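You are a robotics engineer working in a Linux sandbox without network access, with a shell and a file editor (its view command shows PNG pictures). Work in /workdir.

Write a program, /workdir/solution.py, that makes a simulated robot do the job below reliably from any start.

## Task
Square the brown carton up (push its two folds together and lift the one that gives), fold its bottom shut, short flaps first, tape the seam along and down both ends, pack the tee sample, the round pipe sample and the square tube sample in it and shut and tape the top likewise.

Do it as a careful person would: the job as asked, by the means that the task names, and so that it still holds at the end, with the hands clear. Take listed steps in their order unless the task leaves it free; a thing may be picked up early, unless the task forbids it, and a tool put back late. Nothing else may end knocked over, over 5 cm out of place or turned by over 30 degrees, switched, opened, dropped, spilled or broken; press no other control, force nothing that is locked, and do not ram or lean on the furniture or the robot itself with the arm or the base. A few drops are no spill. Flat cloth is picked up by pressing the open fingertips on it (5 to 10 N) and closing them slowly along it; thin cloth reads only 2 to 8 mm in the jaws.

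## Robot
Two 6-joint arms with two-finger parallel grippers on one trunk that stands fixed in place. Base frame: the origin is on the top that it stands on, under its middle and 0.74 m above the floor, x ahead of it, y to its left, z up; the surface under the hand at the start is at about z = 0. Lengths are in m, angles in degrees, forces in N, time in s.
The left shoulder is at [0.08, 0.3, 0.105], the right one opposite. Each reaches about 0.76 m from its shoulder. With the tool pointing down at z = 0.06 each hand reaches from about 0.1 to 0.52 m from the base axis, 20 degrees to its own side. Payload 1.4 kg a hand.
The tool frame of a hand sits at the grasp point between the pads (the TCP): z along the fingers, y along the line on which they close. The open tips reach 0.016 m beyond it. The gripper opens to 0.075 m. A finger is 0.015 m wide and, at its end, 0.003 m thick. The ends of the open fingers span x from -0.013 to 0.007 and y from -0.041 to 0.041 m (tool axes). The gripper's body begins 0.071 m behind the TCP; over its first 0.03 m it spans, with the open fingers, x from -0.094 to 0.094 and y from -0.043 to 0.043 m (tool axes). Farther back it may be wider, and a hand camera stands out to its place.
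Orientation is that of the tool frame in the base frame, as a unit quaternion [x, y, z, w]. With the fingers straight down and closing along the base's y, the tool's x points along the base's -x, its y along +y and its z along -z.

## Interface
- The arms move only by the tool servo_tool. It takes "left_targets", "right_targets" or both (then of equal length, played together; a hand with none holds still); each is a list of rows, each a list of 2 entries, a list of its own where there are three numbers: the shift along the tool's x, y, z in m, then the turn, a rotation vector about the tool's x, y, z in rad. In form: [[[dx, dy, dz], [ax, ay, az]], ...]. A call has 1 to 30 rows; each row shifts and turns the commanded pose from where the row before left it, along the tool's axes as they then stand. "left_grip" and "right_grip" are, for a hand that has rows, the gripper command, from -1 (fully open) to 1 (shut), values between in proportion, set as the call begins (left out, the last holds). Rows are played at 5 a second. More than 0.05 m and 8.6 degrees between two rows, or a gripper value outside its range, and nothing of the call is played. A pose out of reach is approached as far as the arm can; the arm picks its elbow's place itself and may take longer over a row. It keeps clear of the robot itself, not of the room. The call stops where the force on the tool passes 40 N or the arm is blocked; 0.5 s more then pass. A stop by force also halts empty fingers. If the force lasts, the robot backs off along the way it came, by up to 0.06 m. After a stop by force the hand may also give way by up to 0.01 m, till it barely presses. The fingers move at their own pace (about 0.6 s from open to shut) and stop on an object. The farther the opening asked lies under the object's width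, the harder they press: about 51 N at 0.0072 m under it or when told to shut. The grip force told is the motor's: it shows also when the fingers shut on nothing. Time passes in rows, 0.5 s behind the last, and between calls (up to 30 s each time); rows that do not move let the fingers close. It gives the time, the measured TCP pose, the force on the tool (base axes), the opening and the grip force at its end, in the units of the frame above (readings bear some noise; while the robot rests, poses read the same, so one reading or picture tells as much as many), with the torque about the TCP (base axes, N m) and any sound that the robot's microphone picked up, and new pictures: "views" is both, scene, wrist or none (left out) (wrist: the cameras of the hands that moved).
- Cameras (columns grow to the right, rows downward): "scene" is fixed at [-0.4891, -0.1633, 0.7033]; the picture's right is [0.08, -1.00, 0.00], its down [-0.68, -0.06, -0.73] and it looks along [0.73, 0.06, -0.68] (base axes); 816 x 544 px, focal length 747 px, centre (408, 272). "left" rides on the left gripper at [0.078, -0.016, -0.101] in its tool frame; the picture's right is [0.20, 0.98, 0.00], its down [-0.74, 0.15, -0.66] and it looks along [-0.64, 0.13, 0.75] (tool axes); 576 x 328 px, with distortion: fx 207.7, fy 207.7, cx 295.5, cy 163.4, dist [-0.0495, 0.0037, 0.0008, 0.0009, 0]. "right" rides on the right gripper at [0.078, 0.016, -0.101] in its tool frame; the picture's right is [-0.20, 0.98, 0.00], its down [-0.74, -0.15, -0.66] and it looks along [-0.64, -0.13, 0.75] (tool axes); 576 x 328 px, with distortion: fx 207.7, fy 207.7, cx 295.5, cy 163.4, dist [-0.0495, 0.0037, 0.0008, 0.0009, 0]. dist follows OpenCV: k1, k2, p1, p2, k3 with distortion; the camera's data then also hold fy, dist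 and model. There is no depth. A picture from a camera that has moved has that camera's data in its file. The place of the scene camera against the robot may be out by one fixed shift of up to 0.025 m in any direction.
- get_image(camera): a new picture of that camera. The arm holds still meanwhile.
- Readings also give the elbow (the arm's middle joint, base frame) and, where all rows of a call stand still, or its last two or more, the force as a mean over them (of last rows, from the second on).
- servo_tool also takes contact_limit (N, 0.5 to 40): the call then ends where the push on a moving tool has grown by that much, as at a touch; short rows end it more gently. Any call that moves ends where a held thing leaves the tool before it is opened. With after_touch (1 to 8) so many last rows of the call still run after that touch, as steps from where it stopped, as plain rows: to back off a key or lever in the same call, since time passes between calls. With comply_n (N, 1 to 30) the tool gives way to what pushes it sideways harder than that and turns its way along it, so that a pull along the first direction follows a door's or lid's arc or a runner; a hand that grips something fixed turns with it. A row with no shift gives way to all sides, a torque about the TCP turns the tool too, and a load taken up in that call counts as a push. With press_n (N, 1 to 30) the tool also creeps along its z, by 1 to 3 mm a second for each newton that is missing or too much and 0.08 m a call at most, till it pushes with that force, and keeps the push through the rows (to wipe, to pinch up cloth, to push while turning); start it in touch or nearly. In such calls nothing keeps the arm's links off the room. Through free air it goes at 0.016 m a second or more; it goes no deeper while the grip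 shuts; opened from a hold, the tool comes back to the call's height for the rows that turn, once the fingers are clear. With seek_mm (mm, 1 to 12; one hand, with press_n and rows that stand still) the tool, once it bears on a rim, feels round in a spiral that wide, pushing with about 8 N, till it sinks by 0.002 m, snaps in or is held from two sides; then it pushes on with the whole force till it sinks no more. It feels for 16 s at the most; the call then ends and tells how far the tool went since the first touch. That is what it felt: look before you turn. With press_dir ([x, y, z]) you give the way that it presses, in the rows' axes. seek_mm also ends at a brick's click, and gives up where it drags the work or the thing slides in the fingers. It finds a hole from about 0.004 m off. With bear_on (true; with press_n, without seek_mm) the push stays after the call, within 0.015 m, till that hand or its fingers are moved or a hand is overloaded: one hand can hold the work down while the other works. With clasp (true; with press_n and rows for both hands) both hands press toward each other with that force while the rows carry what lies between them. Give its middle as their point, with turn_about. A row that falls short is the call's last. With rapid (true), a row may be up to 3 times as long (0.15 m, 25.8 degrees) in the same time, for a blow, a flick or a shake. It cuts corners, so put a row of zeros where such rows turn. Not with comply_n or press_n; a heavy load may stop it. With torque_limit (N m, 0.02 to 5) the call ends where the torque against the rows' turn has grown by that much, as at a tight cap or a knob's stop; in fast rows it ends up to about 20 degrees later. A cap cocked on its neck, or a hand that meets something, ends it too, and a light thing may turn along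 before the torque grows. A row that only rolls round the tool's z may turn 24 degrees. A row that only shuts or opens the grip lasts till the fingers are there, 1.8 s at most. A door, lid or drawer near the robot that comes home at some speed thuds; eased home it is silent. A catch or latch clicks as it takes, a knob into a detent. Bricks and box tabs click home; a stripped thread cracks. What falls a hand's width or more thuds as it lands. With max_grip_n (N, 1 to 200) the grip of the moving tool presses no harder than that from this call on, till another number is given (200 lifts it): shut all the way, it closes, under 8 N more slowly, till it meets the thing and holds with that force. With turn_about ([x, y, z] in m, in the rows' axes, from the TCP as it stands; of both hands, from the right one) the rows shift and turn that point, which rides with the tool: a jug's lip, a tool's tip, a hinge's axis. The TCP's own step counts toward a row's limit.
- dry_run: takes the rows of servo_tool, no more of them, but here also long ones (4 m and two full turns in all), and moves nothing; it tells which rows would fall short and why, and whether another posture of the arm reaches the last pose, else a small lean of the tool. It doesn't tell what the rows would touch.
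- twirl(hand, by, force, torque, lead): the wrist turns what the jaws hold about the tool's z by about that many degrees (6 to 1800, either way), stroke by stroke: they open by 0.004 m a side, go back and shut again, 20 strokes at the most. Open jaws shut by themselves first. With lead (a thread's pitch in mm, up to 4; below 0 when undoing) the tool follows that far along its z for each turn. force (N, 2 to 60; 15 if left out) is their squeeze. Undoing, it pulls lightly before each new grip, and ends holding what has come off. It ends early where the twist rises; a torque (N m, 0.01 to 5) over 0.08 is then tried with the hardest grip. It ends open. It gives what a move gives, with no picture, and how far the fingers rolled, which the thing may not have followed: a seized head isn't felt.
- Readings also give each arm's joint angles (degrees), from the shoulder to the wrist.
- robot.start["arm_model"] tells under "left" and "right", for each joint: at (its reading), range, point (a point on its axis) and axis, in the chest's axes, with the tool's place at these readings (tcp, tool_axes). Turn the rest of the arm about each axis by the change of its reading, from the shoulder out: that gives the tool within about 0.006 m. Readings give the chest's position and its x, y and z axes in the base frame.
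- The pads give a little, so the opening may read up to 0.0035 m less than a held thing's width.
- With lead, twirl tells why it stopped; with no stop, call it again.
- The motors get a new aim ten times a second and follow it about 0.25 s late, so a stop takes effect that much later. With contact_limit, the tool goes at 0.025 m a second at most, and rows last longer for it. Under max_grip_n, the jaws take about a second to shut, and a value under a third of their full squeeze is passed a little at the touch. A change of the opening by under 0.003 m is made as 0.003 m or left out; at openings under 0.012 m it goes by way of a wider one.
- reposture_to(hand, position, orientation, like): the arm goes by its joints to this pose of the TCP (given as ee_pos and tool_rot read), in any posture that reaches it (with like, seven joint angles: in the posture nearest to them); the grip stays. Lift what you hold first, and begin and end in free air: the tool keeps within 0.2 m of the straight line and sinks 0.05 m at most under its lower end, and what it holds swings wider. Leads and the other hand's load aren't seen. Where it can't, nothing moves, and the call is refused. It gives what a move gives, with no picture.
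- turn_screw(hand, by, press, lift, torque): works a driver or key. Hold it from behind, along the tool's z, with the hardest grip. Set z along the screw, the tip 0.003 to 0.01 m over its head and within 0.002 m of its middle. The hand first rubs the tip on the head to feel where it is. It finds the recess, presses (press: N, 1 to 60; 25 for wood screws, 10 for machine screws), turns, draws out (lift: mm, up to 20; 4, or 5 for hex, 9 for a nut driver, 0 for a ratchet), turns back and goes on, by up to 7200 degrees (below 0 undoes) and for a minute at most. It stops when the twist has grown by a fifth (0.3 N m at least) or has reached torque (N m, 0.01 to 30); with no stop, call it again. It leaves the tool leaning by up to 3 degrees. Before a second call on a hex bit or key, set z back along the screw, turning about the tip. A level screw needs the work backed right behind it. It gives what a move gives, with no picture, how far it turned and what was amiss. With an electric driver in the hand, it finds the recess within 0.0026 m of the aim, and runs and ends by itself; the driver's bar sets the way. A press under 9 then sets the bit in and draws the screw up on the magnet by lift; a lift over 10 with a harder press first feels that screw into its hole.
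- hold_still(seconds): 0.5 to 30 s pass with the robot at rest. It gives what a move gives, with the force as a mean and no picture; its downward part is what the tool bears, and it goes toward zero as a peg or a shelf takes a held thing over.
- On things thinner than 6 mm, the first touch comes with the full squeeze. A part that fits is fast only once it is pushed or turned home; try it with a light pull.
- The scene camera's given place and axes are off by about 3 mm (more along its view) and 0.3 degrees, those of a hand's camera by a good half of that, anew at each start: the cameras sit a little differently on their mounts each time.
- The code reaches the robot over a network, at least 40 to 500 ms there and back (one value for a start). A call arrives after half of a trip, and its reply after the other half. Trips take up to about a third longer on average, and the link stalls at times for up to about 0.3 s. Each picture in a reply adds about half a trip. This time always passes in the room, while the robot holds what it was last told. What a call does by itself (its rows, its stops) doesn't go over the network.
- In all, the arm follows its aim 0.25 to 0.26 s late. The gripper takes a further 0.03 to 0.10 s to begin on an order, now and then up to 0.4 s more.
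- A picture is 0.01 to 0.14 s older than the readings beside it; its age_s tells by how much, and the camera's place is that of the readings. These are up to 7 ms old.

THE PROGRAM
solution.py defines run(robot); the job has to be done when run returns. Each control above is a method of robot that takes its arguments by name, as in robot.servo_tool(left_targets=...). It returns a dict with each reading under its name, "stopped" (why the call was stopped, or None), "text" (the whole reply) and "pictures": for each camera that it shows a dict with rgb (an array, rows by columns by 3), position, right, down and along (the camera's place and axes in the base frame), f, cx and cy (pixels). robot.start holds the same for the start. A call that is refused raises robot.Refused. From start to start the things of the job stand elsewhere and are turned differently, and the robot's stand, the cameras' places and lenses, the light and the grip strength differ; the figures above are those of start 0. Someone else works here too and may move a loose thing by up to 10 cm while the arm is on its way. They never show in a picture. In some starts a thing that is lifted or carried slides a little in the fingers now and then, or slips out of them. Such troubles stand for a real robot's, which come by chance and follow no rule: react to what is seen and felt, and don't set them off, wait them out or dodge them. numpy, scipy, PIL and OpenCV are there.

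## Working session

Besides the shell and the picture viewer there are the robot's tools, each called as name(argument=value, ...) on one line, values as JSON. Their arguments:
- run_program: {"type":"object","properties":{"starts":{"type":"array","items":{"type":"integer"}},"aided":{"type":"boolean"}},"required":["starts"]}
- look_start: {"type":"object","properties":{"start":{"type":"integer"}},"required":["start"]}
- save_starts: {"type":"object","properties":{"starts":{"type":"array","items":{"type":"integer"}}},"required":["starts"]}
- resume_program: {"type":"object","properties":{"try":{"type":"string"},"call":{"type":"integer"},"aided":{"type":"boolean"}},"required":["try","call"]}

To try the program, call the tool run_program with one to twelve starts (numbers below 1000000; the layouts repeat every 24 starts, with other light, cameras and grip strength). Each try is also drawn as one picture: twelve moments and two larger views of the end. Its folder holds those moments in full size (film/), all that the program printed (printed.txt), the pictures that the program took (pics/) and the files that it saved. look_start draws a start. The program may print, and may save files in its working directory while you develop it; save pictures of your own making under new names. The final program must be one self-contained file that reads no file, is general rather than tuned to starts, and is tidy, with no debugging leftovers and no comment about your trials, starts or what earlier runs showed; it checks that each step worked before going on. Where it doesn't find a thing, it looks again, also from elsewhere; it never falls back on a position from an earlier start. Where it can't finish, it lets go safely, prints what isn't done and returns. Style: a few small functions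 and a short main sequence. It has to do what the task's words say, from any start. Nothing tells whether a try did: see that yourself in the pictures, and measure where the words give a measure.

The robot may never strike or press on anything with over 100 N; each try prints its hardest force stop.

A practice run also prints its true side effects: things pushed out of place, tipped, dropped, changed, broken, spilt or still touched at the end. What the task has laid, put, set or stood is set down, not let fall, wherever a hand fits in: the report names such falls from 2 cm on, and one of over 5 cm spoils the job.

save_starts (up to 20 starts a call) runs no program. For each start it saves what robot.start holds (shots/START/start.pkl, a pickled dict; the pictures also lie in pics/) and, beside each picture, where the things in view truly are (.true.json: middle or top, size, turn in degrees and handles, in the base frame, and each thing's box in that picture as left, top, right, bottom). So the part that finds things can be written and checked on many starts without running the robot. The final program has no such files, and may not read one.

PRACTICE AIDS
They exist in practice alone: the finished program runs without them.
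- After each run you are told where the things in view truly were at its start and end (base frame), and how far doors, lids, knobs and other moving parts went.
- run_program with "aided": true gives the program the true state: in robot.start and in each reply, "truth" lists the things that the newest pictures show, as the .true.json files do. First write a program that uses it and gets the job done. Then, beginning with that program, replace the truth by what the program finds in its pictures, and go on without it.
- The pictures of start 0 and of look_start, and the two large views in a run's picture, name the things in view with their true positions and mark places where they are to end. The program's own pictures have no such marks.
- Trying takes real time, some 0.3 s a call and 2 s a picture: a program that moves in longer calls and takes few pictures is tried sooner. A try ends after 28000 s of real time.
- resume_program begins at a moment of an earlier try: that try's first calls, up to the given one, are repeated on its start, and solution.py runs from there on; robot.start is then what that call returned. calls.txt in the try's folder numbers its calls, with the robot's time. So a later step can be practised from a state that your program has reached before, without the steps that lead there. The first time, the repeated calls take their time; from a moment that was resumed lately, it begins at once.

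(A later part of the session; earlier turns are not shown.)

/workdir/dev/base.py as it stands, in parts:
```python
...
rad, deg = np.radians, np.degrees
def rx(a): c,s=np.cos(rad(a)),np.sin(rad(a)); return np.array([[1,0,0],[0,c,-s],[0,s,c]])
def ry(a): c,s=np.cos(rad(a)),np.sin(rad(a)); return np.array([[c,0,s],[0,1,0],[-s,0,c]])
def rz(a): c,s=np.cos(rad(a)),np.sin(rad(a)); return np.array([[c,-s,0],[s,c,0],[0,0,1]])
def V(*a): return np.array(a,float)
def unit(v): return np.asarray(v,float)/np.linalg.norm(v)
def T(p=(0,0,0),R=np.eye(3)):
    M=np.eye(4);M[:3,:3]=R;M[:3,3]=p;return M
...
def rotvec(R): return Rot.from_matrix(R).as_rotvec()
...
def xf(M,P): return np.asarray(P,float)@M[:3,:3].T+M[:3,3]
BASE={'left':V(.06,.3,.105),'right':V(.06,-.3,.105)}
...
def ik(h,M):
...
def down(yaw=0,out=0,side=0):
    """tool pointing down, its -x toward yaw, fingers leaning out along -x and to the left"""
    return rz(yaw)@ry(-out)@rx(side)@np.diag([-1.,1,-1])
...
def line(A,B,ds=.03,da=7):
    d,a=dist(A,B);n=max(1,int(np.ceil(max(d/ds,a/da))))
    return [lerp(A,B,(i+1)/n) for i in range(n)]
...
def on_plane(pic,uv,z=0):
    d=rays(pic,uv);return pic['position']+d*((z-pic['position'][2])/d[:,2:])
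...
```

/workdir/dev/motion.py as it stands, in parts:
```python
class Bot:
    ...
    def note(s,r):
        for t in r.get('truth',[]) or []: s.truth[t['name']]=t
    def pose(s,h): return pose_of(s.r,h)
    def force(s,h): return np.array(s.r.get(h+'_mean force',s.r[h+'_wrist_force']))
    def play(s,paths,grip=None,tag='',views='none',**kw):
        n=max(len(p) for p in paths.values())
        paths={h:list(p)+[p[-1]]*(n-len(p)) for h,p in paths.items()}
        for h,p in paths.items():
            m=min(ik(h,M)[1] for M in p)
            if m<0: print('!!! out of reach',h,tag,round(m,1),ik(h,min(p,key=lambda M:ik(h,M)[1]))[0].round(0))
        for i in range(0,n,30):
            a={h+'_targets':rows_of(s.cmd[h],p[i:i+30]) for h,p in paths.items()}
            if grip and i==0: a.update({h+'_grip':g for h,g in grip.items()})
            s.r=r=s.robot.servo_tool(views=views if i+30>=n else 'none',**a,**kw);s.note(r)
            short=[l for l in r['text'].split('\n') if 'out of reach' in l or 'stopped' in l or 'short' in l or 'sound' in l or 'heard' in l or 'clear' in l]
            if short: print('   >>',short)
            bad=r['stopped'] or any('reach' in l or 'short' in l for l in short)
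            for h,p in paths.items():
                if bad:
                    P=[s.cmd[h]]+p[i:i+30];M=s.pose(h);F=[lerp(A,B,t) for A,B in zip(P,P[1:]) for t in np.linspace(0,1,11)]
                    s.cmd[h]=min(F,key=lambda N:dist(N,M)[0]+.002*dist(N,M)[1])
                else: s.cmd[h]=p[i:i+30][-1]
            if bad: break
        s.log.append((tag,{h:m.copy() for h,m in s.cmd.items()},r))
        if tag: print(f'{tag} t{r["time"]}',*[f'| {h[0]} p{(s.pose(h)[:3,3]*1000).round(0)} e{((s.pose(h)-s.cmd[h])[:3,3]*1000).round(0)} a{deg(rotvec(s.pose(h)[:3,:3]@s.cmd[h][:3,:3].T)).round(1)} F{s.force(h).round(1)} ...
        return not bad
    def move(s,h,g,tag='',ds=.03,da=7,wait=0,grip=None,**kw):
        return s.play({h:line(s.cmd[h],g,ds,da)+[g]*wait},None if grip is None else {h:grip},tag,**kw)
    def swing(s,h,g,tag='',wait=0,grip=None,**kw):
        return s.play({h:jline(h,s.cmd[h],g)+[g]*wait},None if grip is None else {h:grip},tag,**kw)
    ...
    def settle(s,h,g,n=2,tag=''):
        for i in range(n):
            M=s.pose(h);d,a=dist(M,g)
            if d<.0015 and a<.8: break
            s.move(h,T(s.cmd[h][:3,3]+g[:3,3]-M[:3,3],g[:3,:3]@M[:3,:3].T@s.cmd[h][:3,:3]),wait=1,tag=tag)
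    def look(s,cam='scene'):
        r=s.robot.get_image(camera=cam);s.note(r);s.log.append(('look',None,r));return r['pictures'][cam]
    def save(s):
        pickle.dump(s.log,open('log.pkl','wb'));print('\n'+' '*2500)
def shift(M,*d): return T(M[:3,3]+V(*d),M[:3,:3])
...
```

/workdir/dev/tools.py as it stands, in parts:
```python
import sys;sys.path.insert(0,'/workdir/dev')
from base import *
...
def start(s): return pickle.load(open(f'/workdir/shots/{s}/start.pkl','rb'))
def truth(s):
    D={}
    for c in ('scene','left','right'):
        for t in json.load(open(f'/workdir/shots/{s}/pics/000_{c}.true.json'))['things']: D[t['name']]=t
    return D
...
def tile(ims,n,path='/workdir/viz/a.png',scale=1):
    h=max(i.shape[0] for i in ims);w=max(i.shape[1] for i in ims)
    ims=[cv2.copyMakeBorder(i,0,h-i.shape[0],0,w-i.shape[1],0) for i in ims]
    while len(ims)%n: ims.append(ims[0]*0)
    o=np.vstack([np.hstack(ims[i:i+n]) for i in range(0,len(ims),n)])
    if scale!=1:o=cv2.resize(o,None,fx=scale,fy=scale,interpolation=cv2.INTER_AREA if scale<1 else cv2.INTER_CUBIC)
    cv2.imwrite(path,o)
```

View /workdir/viz/a.png

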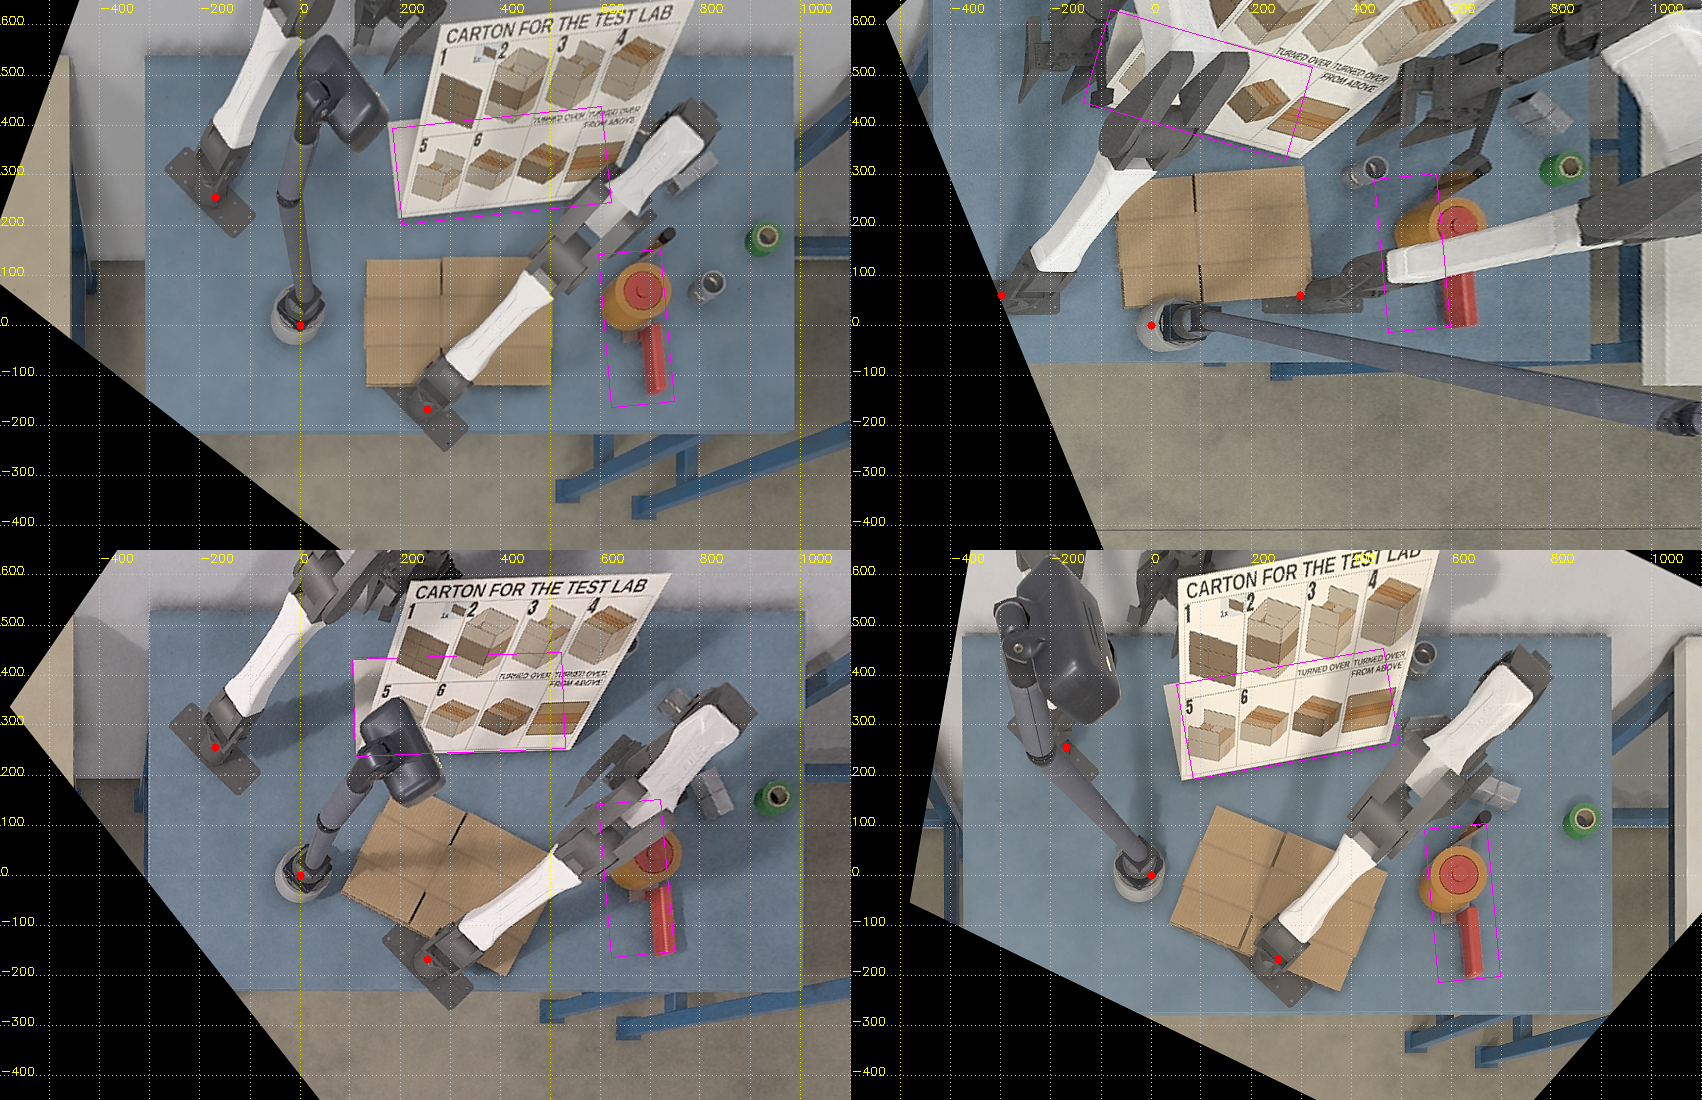

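```bash
cd /workdir; cat >> dev/tools.py <<'E'
LAY=[s for s in range(24) if s!=21]
def layout(s):
    t=truth(s);L={}
    for n,k in (('leaflet','leaf'),('red tape gun','gun'),('tee sample','tee'),('round pipe sample','pipe'),('square tube sample','tube'),('insulating tape','itape')):
        if n in t: L[k]=(T((*t[n]['centre'][:2],0),rz(t[n]['yaw'])),t[n]['size'])
    if 'brown carton inside' in t:
        c=t['brown carton inside'];L['carton']=(T((*c['top'][:2],0),rz(c['yaw']))@T((0,.045,0)),None)
    if s==10:
        p=start(s)['pictures']['scene'];a,b=on_plane(p,[(339,280),(540,172)]);u=unit(b-a);yaw=deg(np.arctan2(u[1],u[0]))
        L['leaf']=(T((a+b)/2,rz(yaw))@T((0,.0965,0)),[.42,.193,.265])
    if s==17: L['carton']=(T((.147,-.135,0),rz(-72)),None)
    return L
class Top:
    def __init__(s,x0=-.1,x1=.9,y0=-.85,y1=.45,res=.004): s.x1,s.y1,s.res=x1,y1,res;s.im=np.full((int((x1-x0)/res),int((y1-y0)/res),3),255,np.uint8)
    def px(s,P): P=np.atleast_2d(P);return np.c_[(s.y1-P[:,1])/s.res,(s.x1-P[:,0])/s.res].round().astype(np.int32)
    def poly(s,P,c,fill=False): (cv2.fillPoly(s.im,[s.px(P)],c) if fill else cv2.polylines(s.im,[s.px(P)],True,c,1,cv2.LINE_AA))
    def rect(s,M,x0,x1,y0,y1,c,fill=False): s.poly(xf(M,[(x0,y0,0),(x1,y0,0),(x1,y1,0),(x0,y1,0)]),c,fill)
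    def circ(s,p,r,c,t=1): cv2.circle(s.im,tuple(int(v) for v in s.px(p)[0]),int(r/s.res),c,t,cv2.LINE_AA)
    def lay(s,k,carton=True):
        L=layout(k)
        for n,(M,z) in L.items():
            if n=='carton':
                if carton: s.rect(M,-.11,.26,-.126,.126,(40,110,170))
            else: s.rect(M,-z[0]/2,z[0]/2,-z[1]/2,z[1]/2,{'leaf':(200,0,200),'gun':(0,0,255),'itape':(0,160,0)}.get(n,(60,60,60)))
        for p in (BASE['left'],BASE['right'],V(0,0,0)): s.circ(p,.04,(0,0,0),-1)
        return s
E
python3 - <<'E'
import sys;sys.path.insert(0,'/workdir/dev')
from tools import *
ims=[]
for k in LAY:
    t=Top(res=.0045).lay(k);cv2.putText(t.im,str(k),(5,20),0,.7,(0,0,0));cv2.rectangle(t.im,(0,0),t.im.shape[1::-1],(0,0,0));ims.append(t.im)
t=Top(res=.0045)
for k in LAY:
    if k not in(10,11,22):t.lay(k,False)
ims.append(t.im)
tile(ims,6)
E
```

```text
(no output)
```

View /workdir/viz/a.png

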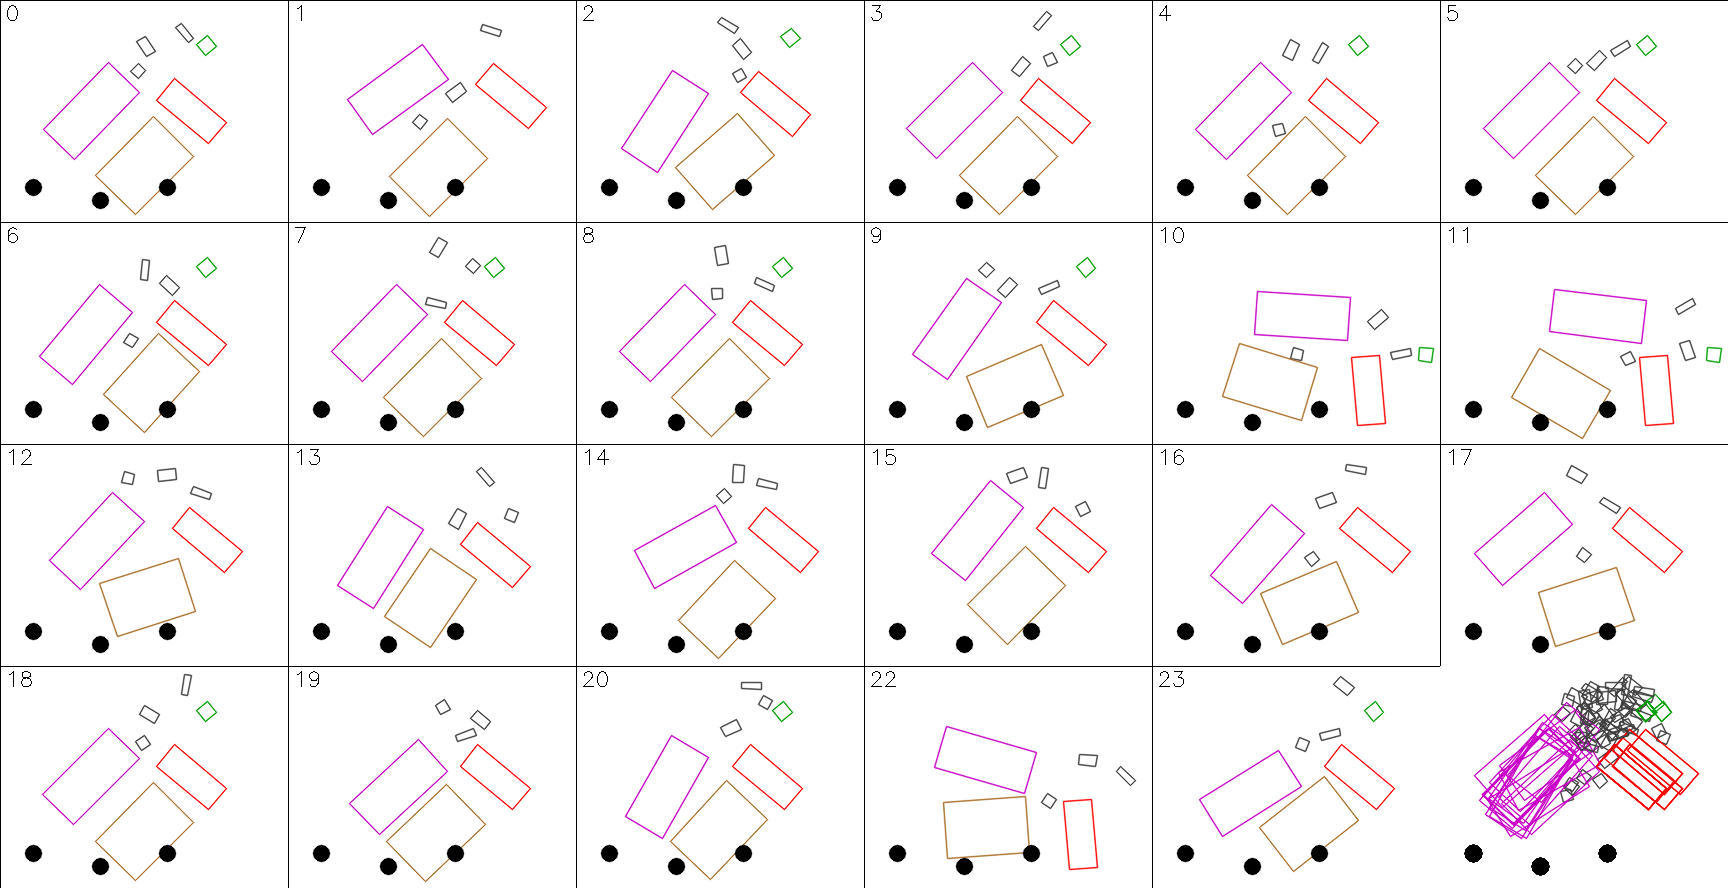

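```bash
cd /workdir
cat >> dev/motion.py <<'E'
def carton_state(b):
    o=[]
    for n,t in b.truth_now.items():
        if 'now' in t: o.append(''.join(w[0] if w not in('back','bottom') else {'back':'k','bottom':'B'}[w] for w in n.split()[2:])+f':{t["now"]:.0f}')
        elif n=='brown carton': o.append(f'C{t["centre"]} yaw{t["yaw"]} tilt{t["tilt"]}')
    return ' '.join(sorted(o))
E
python3 - <<'E'
import re
s=open('/workdir/dev/motion.py').read()
s=s.replace("""        for t in r.get('truth',[]) or []: s.truth[t['name']]=t""","""        s.truth_now={t['name']:t for t in r.get('truth',[]) or []};s.truth.update(s.truth_now)""")
s=s.replace("""for h in paths])
        return""","""for h in paths],carton_state(s))
        return""")
open('/workdir/dev/motion.py','w').write(s)
E
cat > dev/p4.py <<'E'
def run(robot):
    b=Bot(robot);L,R='left','right'
    c=b.truth['brown carton inside'];C=T((*c['top'][:2],0),rz(c['yaw']))@T((0,.045,0))
    def tip(p,Rm): return C@T(p,Rm)@T((.003,0,-.016))
    RL=ry(-40)@down(90);RR=ry(35)@down(90)
    gl=lambda x,z:tip((x,0,z),RL); gr=lambda x,z:tip((x,0,z),RR)
    print(ik(L,gl(-.13,.003)),ik(R,gr(.28,.003)),ik(R,gr(.11,.14)))
    b.swing(L,gl(-.135,.08),grip=1);b.swing(R,gr(.285,.08),grip=1,views='both')
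    b.play({L:line(b.cmd[L],gl(-.135,.002),.02),R:line(b.cmd[R],gr(.285,.002),.02)},tag='down')
    b.settle(L,gl(-.135,.003),tag='s');b.settle(R,gr(.285,.003),tag='s')
    b.play({L:line(b.cmd[L],gl(-.112,.000),.005),R:line(b.cmd[R],gr(.255,.001),.005)},tag='in',views='both')
    for th in (10,20,35,50,65,80,90):
        r=.14;x=.11+r*np.cos(rad(th))-.006*np.sin(rad(th))*0;z=.002+r*np.sin(rad(th))
        b.move(R,gr(x,z),f'th{th}',ds=.008,views='scene' if th in(20,50,90) else 'none')
    b.play({R:[b.cmd[R]]*10},tag='hold',views='both')
    b.move(R,gr(.16,.15),'away',ds=.008);b.move(R,gr(.24,.15),'away',ds=.01,views='scene')
    b.play({R:[b.cmd[R]]*25},tag='wait')
    b.save()
E
cat dev/base.py dev/motion.py dev/p4.py > solution.py; python3 - <<'E'
exec(open('/workdir/solution.py').read())
C=T((.169,-.023,0),rz(-86));L,R='left','right'
def tip(p,Rm): return C@T(p,Rm)@T((.003,0,-.016))
RL=ry(-40)@down(90);RR=ry(35)@down(90)
gl=lambda x,z:tip((x,0,z),RL); gr=lambda x,z:tip((x,0,z),RR)
print(ik(L,gl(-.13,.003)),ik(R,gr(.28,.003)),ik(R,gr(.11,.14)),ik(R,gr(.24,.15)),sep='\n')
E
```

```text
(array([-29.0094, -25.3438, 161.0974,  19.6802,  32.6176, -40.2995]), np.float64(13.902611510369866))
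(array([-30.4197,   1.6783, 137.9383,  61.9768, -28.2392, -39.9124]), np.float64(26.023228222793847))
(array([ 21.7633, -24.5375, 124.5384,  67.9406, -33.1088,  21.3597]), np.float64(20.059398491607936))
(array([-20.1616, -14.5597, 116.0608,  94.4914, -31.5557, -28.7076]), np.float64(-6.49138122942766))
```

```bash
cd /workdir; sed -i "s/gr(.24,.15)/gr(.22,.125)/" dev/p4.py; cat dev/base.py dev/motion.py dev/p4.py > solution.py
cat > dev/last.py <<'E'
import sys;sys.path.insert(0,'/workdir/dev')
from tools import *
d=sorted(glob.glob('/workdir/runs/*_start*'))[-int(os.environ.get('K',1))];print(d)
for l in open(d+'/printed.txt'):
    if l.strip(): print(l.rstrip()[:int(os.environ.get('W',260))])
cams=sys.argv[1] if len(sys.argv)>1 else 's'
n=int(sys.argv[2]) if len(sys.argv)>2 else 3;sc=float(sys.argv[3]) if len(sys.argv)>3 else .6
ims=[]
for f in sorted(glob.glob(d+'/pics/*.png')):
    b=os.path.basename(f)
    if b.split('_')[1][0] in cams and not b.startswith('000'):
        im=cv2.imread(f)
        if 's' in cams and im.shape[0]<400: im=cv2.resize(im,(816,465))
        im=(255*(im/255.)**.8).astype(np.uint8);cv2.putText(im,b[:-4],(5,25),0,.8,(0,255,255),2);ims.append(im)
if len(sys.argv)>4: ims=eval('ims['+sys.argv[4]+']')
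if ims: tile(ims,n,scale=sc)
E
```

```text
(no output)
```

run_program(starts=[22], aided=true)

```text
start 22: the program ran to its end; ended at 27 s after 19 calls; force stops 2, the hardest at 43 N; side effects: none; picture: runs/007_start22/film.png
truly, at the start (base frame, m): brown carton middle [0.169, -0.023, 0.002], turned -86.0 degrees; tee sample middle [0.478, -0.554, 0.018], turned 84.0 degrees; brown carton inside top [0.125, -0.026, 0.079], turned -86.0 degrees; round pipe sample middle [0.296, -0.379, 0.019], turned -35.0 degrees; square tube sample middle [0.408, -0.726, 0.015], turned 46.0 degrees; brown carton back top flap middle [0.268, -0.166, 0.011], turned to 0.0 degrees (shut 90.0, open 0.0); brown carton back wall middle [0.179, -0.172, 0.011], turned to 178.0 degrees (shut 90.0, open 0.0); leaflet middle [0.48, -0.094, 0.133], turned -106.0 degrees; brown carton back bottom flap middle [0.091, -0.178, 0.011], turned to 0.0 degrees (shut 90.0, open 0.0); red tape gun middle [0.144, -0.523, 0.029], turned 5.0 degrees; brown carton front top flap middle [0.258, -0.017, 0.002], turned to 0.0 degrees (shut 90.0, open 0.0); brown carton left top flap middle [0.251, 0.018, 0.008], turned to 0.0 degrees (shut 90.0, open 0.0); brown carton left wall middle [0.167, 0.012, 0.008], turned to 2.0 degrees (shut 90.0, open 0.0); brown carton front bottom flap middle [0.08, -0.029, 0.002], turned to 0.0 degrees (shut 90.0, open 0.0); brown carton left bottom flap middle [0.082, 0.007, 0.008], turned to 0.0 degrees (shut 90.0, open 0.0)
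truly, at the end (base frame, m): brown carton middle [0.169, -0.023, 0.002], turned -86.0 degrees; tee sample middle [0.478, -0.554, 0.018], turned 84.0 degrees; brown carton inside top [0.125, -0.026, 0.079], turned -86.0 degrees; round pipe sample middle [0.296, -0.379, 0.019], turned -35.0 degrees; square tube sample middle [0.408, -0.726, 0.015], turned 46.0 degrees; brown carton right wall middle [0.182, -0.207, 0.004], turned to 2.0 degrees (shut 90.0, open 0.0); brown carton left wall middle [0.167, 0.012, 0.008], turned to 2.0 degrees (shut 90.0, open 0.0); brown carton right bottom flap middle [0.097, -0.213, 0.004], turned to -0.0 degrees (shut 90.0, open 0.0); brown carton right top flap middle [0.266, -0.201, 0.004], turned to -0.0 degrees (shut 90.0, open 0.0); brown carton left top flap middle [0.251, 0.018, 0.008], turned to 0.0 degrees (shut 90.0, open 0.0); brown carton left bottom flap middle [0.082, 0.007, 0.008], turned to 0.0 degrees (shut 90.0, open 0.0); brown carton back wall middle [0.179, -0.172, 0.011], turned to 178.0 degrees (shut 90.0, open 0.0); brown carton back bottom flap middle [0.091, -0.178, 0.011], turned to 0.0 degrees (shut 90.0, open 0.0); brown carton back top flap middle [0.268, -0.166, 0.011], turned to 0.0 degrees (shut 90.0, open 0.0); brown carton front top flap middle [0.258, -0.017, 0.002], turned to 0.0 degrees (shut 90.0, open 0.0); brown carton front bottom flap middle [0.08, -0.029, 0.002], turned to 0.0 degrees (shut 90.0, open 0.0)
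truly, parts that move: brown carton back top flap turns from 90 (shut) to 0 (open) degrees: 0 at the start, 0 to 0 on the way, 0 at the end; brown carton back wall turns from 90 (shut) to 0 (open) degrees: 178 at the start, 178 to 178 on the way, 178 at the end; brown carton back bottom flap turns from 90 (shut) to 0 (open) degrees: 0 at the start, 0 to 0 on the way, 0 at the end; brown carton front top flap turns from 90 (shut) to 0 (open) degrees: 0 at the start, 0 to 0 on the way, 0 at the end; brown carton left top flap turns from 90 (shut) to 0 (open) degrees: 0 at the start, 0 to 0 on the way, 0 at the end; brown carton left wall turns from 90 (shut) to 0 (open) degrees: 2 at the start, 2 to 2 on the way, 2 at the end; brown carton front bottom flap turns from 90 (shut) to 0 (open) degrees: 0 at the start, 0 to 0 on the way, 0 at the end; brown carton left bottom flap turns from 90 (shut) to 0 (open) degrees: 0 at the start, 0 to 0 on the way, 0 at the end
```

```bash
cd /workdir; python3 dev/last.py s 3 .62
```

```text
/workdir/runs/007_start22
(array([-28.8014, -25.0669, 160.9487,  19.6734,  32.7039, -40.0746]), np.float64(14.051316940605801)) (array([-30.2607,   1.8005, 137.8006,  61.9126, -28.2977, -39.7445]), np.float64(26.087393545067727)) (array([ 21.6987, -24.3218, 124.4138,  67.8908, -33.1223
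   >> ['stopped in row 4 (left hand): the force on the tool passed its limit at 40 N (the readings are from after the stop); the commanded pose is now the measured one']
down t6.4 | l p[154. 125.  25.] e[-3.  4. -1.] a[0.5 1.8 0.3] F[ 3.3  1.5 -0.5] g0.0 | r p[ 181. -314.   25.] e[-6.  2. -0.] a[0.1 2.  0.2] F[ 0.  -0.8 -4.5] g0.0 C[0.169, -0.023, 0.002] yaw-86.0 tilt0 ftf:0 kBf:0 ktf:0 kw:178 lBf:0 ltf:0 lw:2 rBf:-0 rtf:-0 rw
s t7.4 | l p[155. 126.  24.] e[-5.  8.  8.] a[1.3 2.8 0.8] F[ 2.9  9.5 15.2] g0.0 C[0.169, -0.023, 0.002] yaw-86.0 tilt0 ftf:0 kBf:0 ktf:0 kw:178 lBf:0 ltf:0 lw:2 rBf:-0 rtf:-0 rw:2
   >> ['stopped in row 2 (left hand): the force on the tool passed its limit at 43 N (the readings are from after the stop); the commanded pose is now the measured one']
s t8.6 | l p[155. 126.  24.] e[-5.  7.  8.] a[1.2 2.9 0.8] F[-0.6  4.4  6. ] g0.0 C[0.169, -0.023, 0.002] yaw-86.0 tilt0 ftf:0 kBf:0 ktf:0 kw:178 lBf:0 ltf:0 lw:2 rBf:-0 rtf:-0 rw:2
s t9.6 | r p[ 188. -319.   19.] e[-9.  1.  5.] a[-0.3  3.1  0.4] F[-0.7  0.4  2.3] g0.0 C[0.169, -0.023, 0.002] yaw-86.0 tilt0 ftf:0 kBf:0 ktf:0 kw:178 lBf:0 ltf:0 lw:2 rBf:-0 rtf:-0 rw:2
s t10.6 | r p[ 188. -319.   18.] e[-8. -1.  7.] a[-0.9  3.1  0.2] F[ 1.5 -1.2  6.8] g0.0 C[0.169, -0.023, 0.002] yaw-86.0 tilt0 ftf:0 kBf:0 ktf:0 kw:178 lBf:0 ltf:0 lw:2 rBf:-0 rtf:-0 rw:2
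   >> ["right hand out of reach, approached as far as the arm can: row 2 (row 2: the arm would meet the robot's body; short by 0.005 m and 0.0 degrees)"]
in t11.6 | l p[154. 124.  23.] e[-5.  6.  7.] a[2.6 4.2 1.7] F[-0.6 20.2 14.2] g0.3 | r p[ 188. -318.   18.] e[-6. -5.  6.] a[-0.8  2.6  0.3] F[ 4.5 -7.2  6.8] g0.0 C[0.169, -0.023, 0.002] yaw-86.0 tilt0 fBf:0 ftf:0 kBf:0 ktf:0 kw:178 lBf:0 ltf:0 lw:2 rBf:-0 r
   >> ["right hand out of reach, approached as far as the arm can: row 1 (row 1: the arm would meet the robot's body; short by 0.007 m and 0.0 degrees)"]
th10 t12.5 | r p[ 188. -318.   18.] e[-6. -7.  5.] a[-0.8  2.4  0.3] F[ 4.2 -7.3  6.1] g0.0 C[0.169, -0.023, 0.002] yaw-86.0 tilt0 fBf:0 ftf:0 kBf:0 ktf:0 kw:178 lBf:0 ltf:0 lw:2 rBf:-0 rtf:-0 rw:2
   >> ["right hand out of reach, approached as far as the arm can: row 1 (row 1: the arm would meet the robot's body; short by 0.008 m and 0.0 degrees)"]
th20 t13.3 | r p[ 188. -318.   18.] e[-5. -7.  4.] a[-0.8  2.4  0.3] F[ 3.8 -7.2  6. ] g0.0 C[0.169, -0.023, 0.002] yaw-86.0 tilt0 fBf:0 ftf:0 kBf:0 ktf:0 kw:178 lBf:0 ltf:0 lw:2 rBf:-0 rtf:-0 rw:2
   >> ["right hand out of reach, approached as far as the arm can: row 1 (row 1: the arm would meet the robot's body; short by 0.008 m and 0.0 degrees)"]
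th35 t14.1 | r p[ 188. -318.   18.] e[-5. -7.  4.] a[-0.8  2.2  0.4] F[ 4.7 -7.   7.1] g0.0 C[0.169, -0.023, 0.002] yaw-86.0 tilt0 fBf:0 ftf:0 kBf:0 ktf:0 kw:178 lBf:0 ltf:0 lw:2 rBf:-0 rtf:-0 rw:2
   >> ["right hand out of reach, approached as far as the arm can: row 1 (row 1: the arm would meet the robot's body; short by 0.008 m and 0.0 degrees)"]
th50 t14.9 | r p[ 188. -318.   18.] e[-5. -7.  4.] a[-0.8  2.2  0.4] F[ 4.8 -7.5  6.4] g0.0 C[0.169, -0.023, 0.002] yaw-86.0 tilt0 fBf:0 ftf:0 kBf:0 ktf:0 kw:178 lBf:0 ltf:0 lw:2 rBf:-0 rtf:-0 rw:2
   >> ["right hand out of reach, approached as far as the arm can: row 1 (row 1: the arm would meet the robot's body; short by 0.007 m and 0.0 degrees)"]
th65 t15.8 | r p[ 188. -318.   18.] e[-5. -7.  4.] a[-0.8  2.2  0.4] F[ 4.5 -6.8  6.5] g0.0 C[0.169, -0.023, 0.002] yaw-86.0 tilt0 fBf:0 ftf:0 kBf:0 ktf:0 kw:178 lBf:0 ltf:0 lw:2 rBf:-0 rtf:-0 rw:2
   >> ["right hand out of reach, approached as far as the arm can: row 1 (row 1: the arm would meet the robot's body; short by 0.007 m and 0.0 degrees)"]
th80 t16.6 | r p[ 188. -318.   18.] e[-5. -7.  4.] a[-0.8  2.2  0.4] F[ 4.3 -8.   6.8] g0.0 C[0.169, -0.023, 0.002] yaw-86.0 tilt0 fBf:0 ftf:0 kBf:0 ktf:0 kw:178 lBf:0 ltf:0 lw:2 rBf:-0 rtf:-0 rw:2
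   >> ["right hand out of reach, approached as far as the arm can: row 1 (row 1: the arm would meet the robot's body; short by 0.008 m and 0.0 degrees)"]
th90 t17.4 | r p[ 188. -318.   18.] e[-5. -7.  4.] a[-0.8  2.2  0.4] F[ 3.2 -7.7  7.1] g0.0 C[0.169, -0.023, 0.002] yaw-86.0 tilt0 fBf:0 ftf:0 kBf:0 ktf:0 kw:178 lBf:0 ltf:0 lw:2 rBf:-0 rtf:-0 rw:2
hold t20.1 | r p[ 188. -318.   18.] e[-5. -7.  4.] a[-0.8  2.2  0.4] F[ 4.2 -7.4  6.6] g0.0 C[0.169, -0.023, 0.002] yaw-86.0 tilt0 fBf:0 ftf:0 kBf:0 ktf:0 kw:178 lBf:0 ltf:0 lw:2 rBf:-0 rtf:-0 rw:2
   >> ["right hand out of reach, approached as far as the arm can: row 1 (row 1: the arm would meet the robot's body; short by 0.008 m and 0.0 degrees)"]
away t20.9 | r p[ 188. -318.   18.] e[-5. -7.  4.] a[-0.8  2.2  0.4] F[ 5.1 -7.6  7.4] g0.0 C[0.169, -0.023, 0.002] yaw-86.0 tilt0 fBf:0 ftf:0 kBf:0 ktf:0 kw:178 lBf:0 ltf:0 lw:2 rBf:-0 rtf:-0 rw:2
   >> ["right hand out of reach, approached as far as the arm can: row 1 (row 1: the arm would meet the robot's body; short by 0.01 m and 0.0 degrees)"]
away t21.8 | r p[ 188. -318.   18.] e[-5. -8.  3.] a[-0.8  2.2  0.4] F[ 4.  -7.6  6.6] g0.0 C[0.169, -0.023, 0.002] yaw-86.0 tilt0 fBf:0 ftf:0 kBf:0 ktf:0 kw:178 lBf:0 ltf:0 lw:2 rBf:-0 rtf:-0 rw:2
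wait t27.4 | r p[ 188. -318.   18.] e[-5. -8.  3.] a[-0.8  2.2  0.4] F[ 3.8 -7.   6.8] g0.0 C[0.169, -0.023, 0.002] yaw-86.0 tilt0 fBf:0 ftf:0 kBf:0 ktf:0 kw:178 lBf:0 ltf:0 lw:2 rBf:-0 rtf:-0 rw:2
```

View /workdir/viz/a.png

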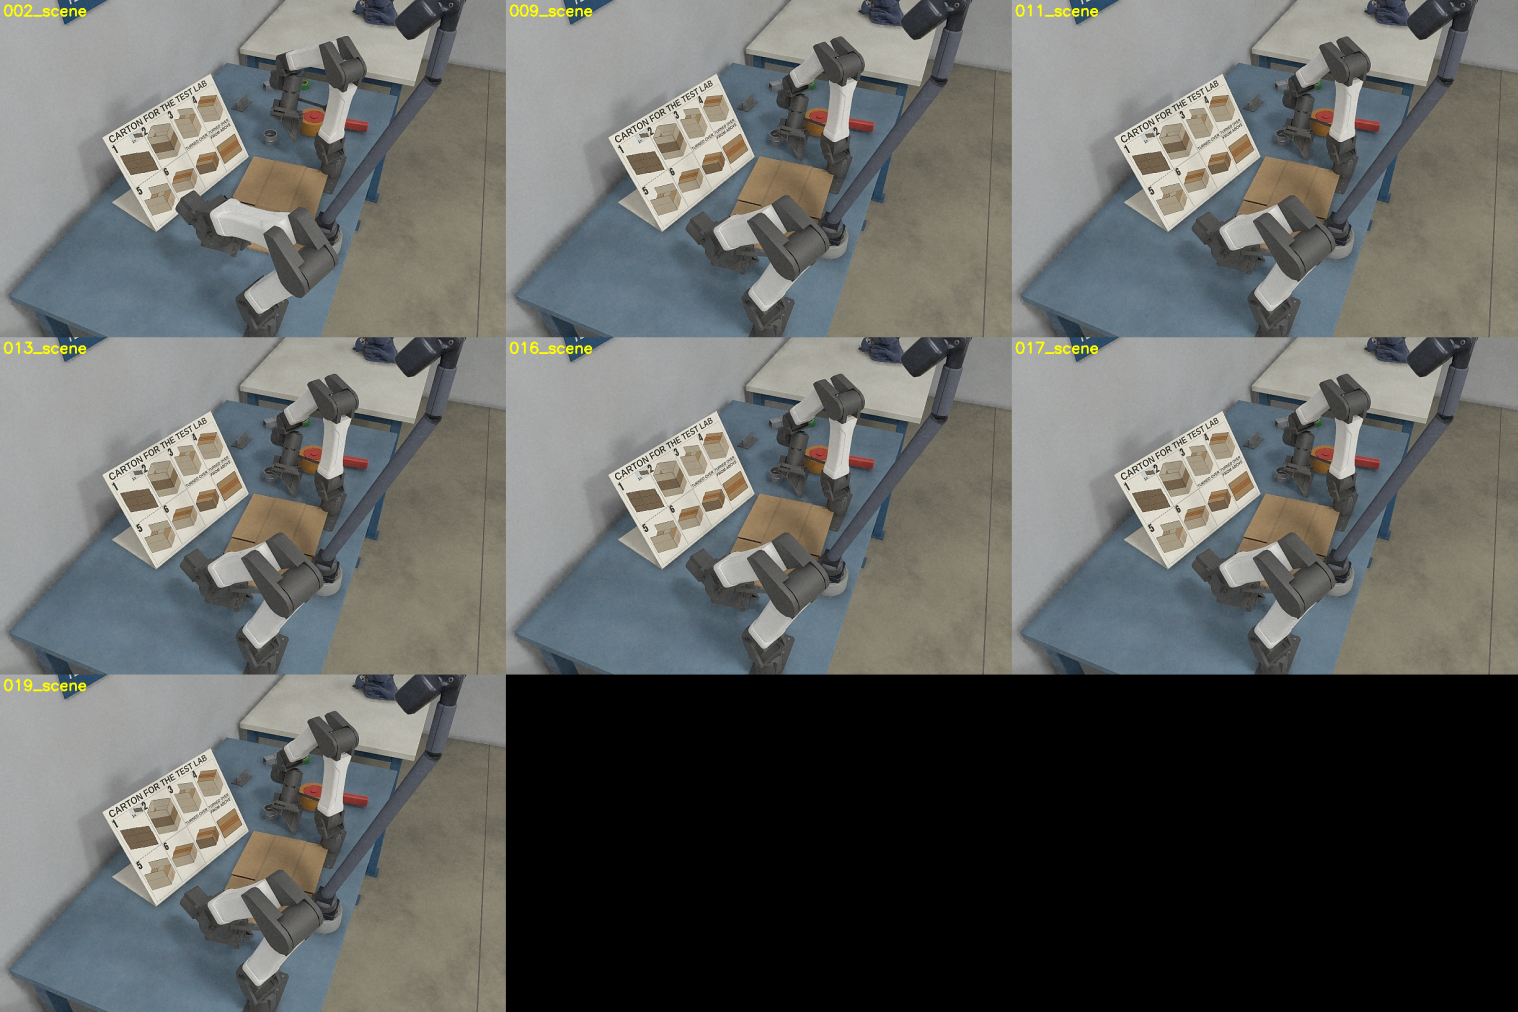

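```bash
cd /workdir; python3 - <<'E'
s=open('/workdir/dev/motion.py').read()
s=s.replace("if short: print('   >>',short)","if short: print('   >>',[l[:40]+'..'+l[-95:] if len(l)>140 else l for l in short] if 'as much as was asked' not in short[0] else 'touch')")
s=s.replace("""            if bad: break
""","""            if bad and 'now the measured one' in r['text']:
                for h in paths: s.cmd[h]=s.pose(h)
            if bad: break
""")
s=s.replace("""    def look(s,""","""    def touch(s,h,d,lim=6,tag='touch'):
        s.move(h,shift(s.cmd[h],*d),tag,ds=.005,contact_limit=lim);return s.pose(h)
    def look(s,""")
s=s.replace("""f'| {h[0]} p{(s.pose(h)[:3,3]*1000).round(0)} e{((s.pose(h)-s.cmd[h])[:3,3]*1000).round(0)} a{deg(rotvec(s.pose(h)[:3,:3]@s.cmd[h][:3,:3].T)).round(1)} F{s.force(h).round(1)} g{r[h+"_finger_gap"]*1000:.1f}'""","""f'|{h[0]} p{I(s.pose(h)[:3,3]*1000)} e{I((s.pose(h)-s.cmd[h])[:3,3]*1000)} a{I(deg(rotvec(s.pose(h)[:3,:3]@s.cmd[h][:3,:3].T)))} F{I(s.force(h))} g{r[h+"_finger_gap"]*1000:.0f}'""")
s=s[:s.index('def carton_state')]+'''def I(v): return '('+','.join(str(int(round(x))) for x in v)+')'
def carton_state(b):
    N=b.truth_now;g=lambda n:(f"{N['brown carton '+n]['now']:.0f}" if 'brown carton '+n in N else '?')
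    o='W'+'/'.join(g(w+' wall') for w in('left','right','back'))
    for e in('bottom','top'): o+=' '+e[0].upper()+'/'.join(g(f'{w} {e} flap') for w in('left','right','front','back'))
    t=N.get('brown carton')
    if t: o+=f" C{I(V(*t['centre'])*1000)}y{t['yaw']:.0f}t{t['tilt']}"
    return o
'''
open('/workdir/dev/motion.py','w').write(s)
E
cat > dev/p4.py <<'E'
def run(robot):
    b=Bot(robot);L,R='left','right'
    c=b.truth['brown carton inside'];C=T((*c['top'][:2],0),rz(c['yaw']))@T((0,.045,0))
    def tip(p,Rm): return C@T(p,Rm)@T((.003,0,-.016))
    RL=ry(-15)@down(90);RR=down(0)
    gl=lambda x,z:tip((x,0,z),RL); gr=lambda x,z,t=0:tip((x,0,z),rx(t)@RR)
    b.swing(L,gl(-.135,.08),grip=1);b.swing(R,gr(.29,.08),grip=1)
    b.play({L:line(b.cmd[L],gl(-.135,.025),.02),R:line(b.cmd[R],gr(.29,.025),.02)},tag='down')
    zl=b.touch(L,(0,0,-.05))[2,3]-gl(0,0)[2,3];zr=b.touch(R,(0,0,-.05))[2,3]-gr(0,0)[2,3];print(zl,zr)
    b.play({L:line(b.cmd[L],gl(-.108,zl-.002),.005),R:line(b.cmd[R],gr(.255,zr-.002),.005)},tag='in',views='both')
    for th in (10,20,35,50,65,80,90):
        r=.137;x=.11+r*np.cos(rad(th));z=zr+r*np.sin(rad(th))
        b.move(R,gr(x,z,th*.1),f'th{th}',ds=.008,views='scene' if th in(20,50,90) else 'none')
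    b.play({R:[b.cmd[R]]*10},tag='hold',views='both')
    b.move(R,gr(.16,.15,10),'away',ds=.008);b.move(R,gr(.26,.14,10),'away',ds=.01,views='scene')
    b.play({R:[b.cmd[R]]*25},tag='wait')
    b.save()
E
cat dev/base.py dev/motion.py dev/p4.py > solution.py
```

```text
(no output)
```

run_program(starts=[22], aided=true)

```text
start 22: the program ran to its end; ended at 35 s after 17 calls; force stops 0; side effects: none; picture: runs/008_start22/film.png
truly, at the start (base frame, m): brown carton middle [0.169, -0.023, 0.002], turned -86.0 degrees; tee sample middle [0.478, -0.554, 0.018], turned 84.0 degrees; brown carton inside top [0.125, -0.026, 0.079], turned -86.0 degrees; round pipe sample middle [0.296, -0.379, 0.019], turned -35.0 degrees; square tube sample middle [0.408, -0.726, 0.015], turned 46.0 degrees; brown carton back top flap middle [0.268, -0.166, 0.011], turned to 0.0 degrees (shut 90.0, open 0.0); brown carton back wall middle [0.179, -0.172, 0.011], turned to 178.0 degrees (shut 90.0, open 0.0); leaflet middle [0.48, -0.094, 0.133], turned -106.0 degrees; brown carton back bottom flap middle [0.091, -0.178, 0.011], turned to 0.0 degrees (shut 90.0, open 0.0); red tape gun middle [0.144, -0.523, 0.029], turned 5.0 degrees; brown carton front top flap middle [0.258, -0.017, 0.002], turned to 0.0 degrees (shut 90.0, open 0.0); brown carton left top flap middle [0.251, 0.018, 0.008], turned to 0.0 degrees (shut 90.0, open 0.0); brown carton left wall middle [0.167, 0.012, 0.008], turned to 2.0 degrees (shut 90.0, open 0.0); brown carton front bottom flap middle [0.08, -0.029, 0.002], turned to 0.0 degrees (shut 90.0, open 0.0); brown carton left bottom flap middle [0.082, 0.007, 0.008], turned to 0.0 degrees (shut 90.0, open 0.0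)
truly, at the end (base frame, m): brown carton middle [0.166, -0.001, 0.002], turned -87.0 degrees; tee sample middle [0.478, -0.554, 0.018], turned 84.0 degrees; round pipe sample middle [0.296, -0.379, 0.019], turned -35.0 degrees; square tube sample middle [0.408, -0.726, 0.015], turned 46.0 degrees; brown carton left wall middle [0.165, 0.034, 0.008], turned to 2.0 degrees (shut 90.0, open 0.0); brown carton left top flap middle [0.249, 0.038, 0.008], turned to 0.0 degrees (shut 90.0, open 0.0); brown carton left bottom flap middle [0.08, 0.03, 0.008], turned to 0.0 degrees (shut 90.0, open 0.0); brown carton front top flap middle [0.255, 0.003, 0.002], turned to 0.0 degrees (shut 90.0, open 0.0); brown carton front bottom flap middle [0.078, -0.006, 0.002], turned to 0.0 degrees (shut 90.0, open 0.0); brown carton back wall middle [0.174, -0.151, 0.011], turned to 178.0 degrees (shut 90.0, open 0.0); brown carton back top flap middle [0.263, -0.146, 0.011], turned to 0.0 degrees (shut 90.0, open 0.0); brown carton back bottom flap middle [0.085, -0.155, 0.011], turned to 0.0 degrees (shut 90.0, open 0.0); red tape gun middle [0.144, -0.523, 0.029], turned 5.0 degrees; leaflet middle [0.48, -0.094, 0.133], turned -106.0 degrees
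truly, parts that move: brown carton back top flap turns from 90 (shut) to 0 (open) degrees: 0 at the start, 0 to 0 on the way, 0 at the end; brown carton back wall turns from 90 (shut) to 0 (open) degrees: 178 at the start, 178 to 178 on the way, 178 at the end; brown carton back bottom flap turns from 90 (shut) to 0 (open) degrees: 0 at the start, 0 to 0 on the way, 0 at the end; brown carton front top flap turns from 90 (shut) to 0 (open) degrees: 0 at the start, 0 to 0 on the way, 0 at the end; brown carton left top flap turns from 90 (shut) to 0 (open) degrees: 0 at the start, 0 to 0 on the way, 0 at the end; brown carton left wall turns from 90 (shut) to 0 (open) degrees: 2 at the start, 2 to 2 on the way, 2 at the end; brown carton front bottom flap turns from 90 (shut) to 0 (open) degrees: 0 at the start, 0 to 0 on the way, 0 at the end; brown carton left bottom flap turns from 90 (shut) to 0 (open) degrees: 0 at the start, 0 to 0 on the way, 0 at the end
```

```bash
cd /workdir; python3 dev/last.py s 3 .55
```

```text
/workdir/runs/008_start22
down t7.0 |l p(158,120,44) e(1,5,3) a(1,0,0) F(2,2,3) g0 |r p(187,-305,47) e(-3,4,6) a(1,0,1) F(1,0,3) g0 W2/?/178 B0/?/0/0 T0/?/0/0 C(169,-23,2)y-86t0
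   >> touch
touch t9.0 |l p(161,118,22) e(4,2,0) a(1,-1,0) F(1,1,3) g0 W2/?/178 B0/?/0/0 T0/?/0/0 C(169,-23,2)y-86t0
   >> touch
touch t11.5 |r p(191,-307,16) e(1,2,0) a(0,0,1) F(0,0,1) g0 W2/?/178 B0/?/0/0 T0/?/0/0 C(169,-23,2)y-86t0
0.006745186779374907 0.0
in t13.7 |l p(162,114,20) e(3,25,0) a(5,-1,0) F(0,12,8) g0 |r p(195,-274,16) e(8,0,3) a(0,-2,1) F(3,-4,2) g0 W2/?/178 B0/?/0/0 T0/?/0/0 C(167,-12,2)y-86t0
th10 t15.2 |r p(186,-263,33) e(0,2,-7) a(0,0,1) F(0,-3,-4) g0 W2/?/178 B0/?/0/0 T0/?/0/0 C(166,-1,2)y-87t0
th20 t16.4 |r p(185,-257,56) e(-1,1,-7) a(0,0,1) F(1,-2,-4) g0 W2/?/178 B0/?/0/0 T0/?/0/0 C(166,-1,2)y-87t0
th35 t18.1 |r p(183,-238,88) e(-2,4,-6) a(1,0,2) F(0,-2,-4) g0 W2/?/178 B0/?/0/0 T0/?/0/0 C(166,-1,2)y-87t0
th50 t19.7 |r p(180,-215,116) e(-2,2,-5) a(1,0,1) F(0,-3,-4) g0 W2/?/178 B0/?/0/0 T0/?/0/0 C(166,-1,2)y-87t0
!!! out of reach right th65 -0.8 [ 33. -34. 125.  83.   3. 119.]
th65 t21.4 |r p(177,-187,135) e(-3,0,-5) a(0,0,4) F(1,-6,-5) g0 W2/?/178 B0/?/0/0 T0/?/0/0 C(166,-1,2)y-87t0
!!! out of reach right th80 -13.9 [ 46. -30. 121.  83.   5. 132.]
   >> ['right hand out of reach, approached as f..can: row 1 (row 1: joint 6 at its end (1 is at the shoulder); short by 0.009 m and 1.0 degrees)']
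th80 t22.1 |r p(177,-187,135) e(-3,0,-5) a(1,0,4) F(0,-5,-5) g0 W2/?/178 B0/?/0/0 T0/?/0/0 C(166,-1,2)y-87t0
!!! out of reach right th90 -21.2 [ 54. -27. 119.  82.   7. 139.]
   >> ['right hand out of reach, approached as f..can: row 1 (row 1: joint 6 at its end (1 is at the shoulder); short by 0.006 m and 0.0 degrees)']
th90 t22.9 |r p(177,-187,135) e(-3,1,-5) a(0,0,4) F(0,-7,-6) g0 W2/?/178 B0/?/0/0 T0/?/0/0 C(166,-1,2)y-87t0
!!! out of reach right hold -0.8 [ 33. -34. 125.  83.   3. 119.]
hold t25.6 |r p(177,-186,135) e(-2,1,-5) a(0,0,4) F(1,-6,-5) g0 W2/?/178 B0/?/0/0 T0/?/0/0 C(166,-1,2)y-87t0
!!! out of reach right away -6.5 [ 39. -35. 120.  87.   6. 124.]
   >> ['right hand out of reach, approached as f..can: row 2 (row 2: joint 6 at its end (1 is at the shoulder); short by 0.008 m and 1.0 degrees)']
away t26.6 |r p(178,-186,141) e(-2,1,-1) a(1,0,4) F(1,-6,-5) g0 W2/?/178 B0/?/0/0 T0/?/0/0 C(166,-1,2)y-87t0
away t29.2 |r p(188,-281,154) e(3,-1,-2) a(0,-1,-1) F(-2,3,-5) g0 W2/?/178 B0/?/0/0 T0/?/0/0 C(166,-1,2)y-87t0
wait t34.8 |r p(188,-280,155) e(3,-1,-1) a(0,-1,0) F(-1,3,-5) g0 W2/?/178 B0/?/0/0 T0/?/0/0 C(166,-1,2)y-87t0
```

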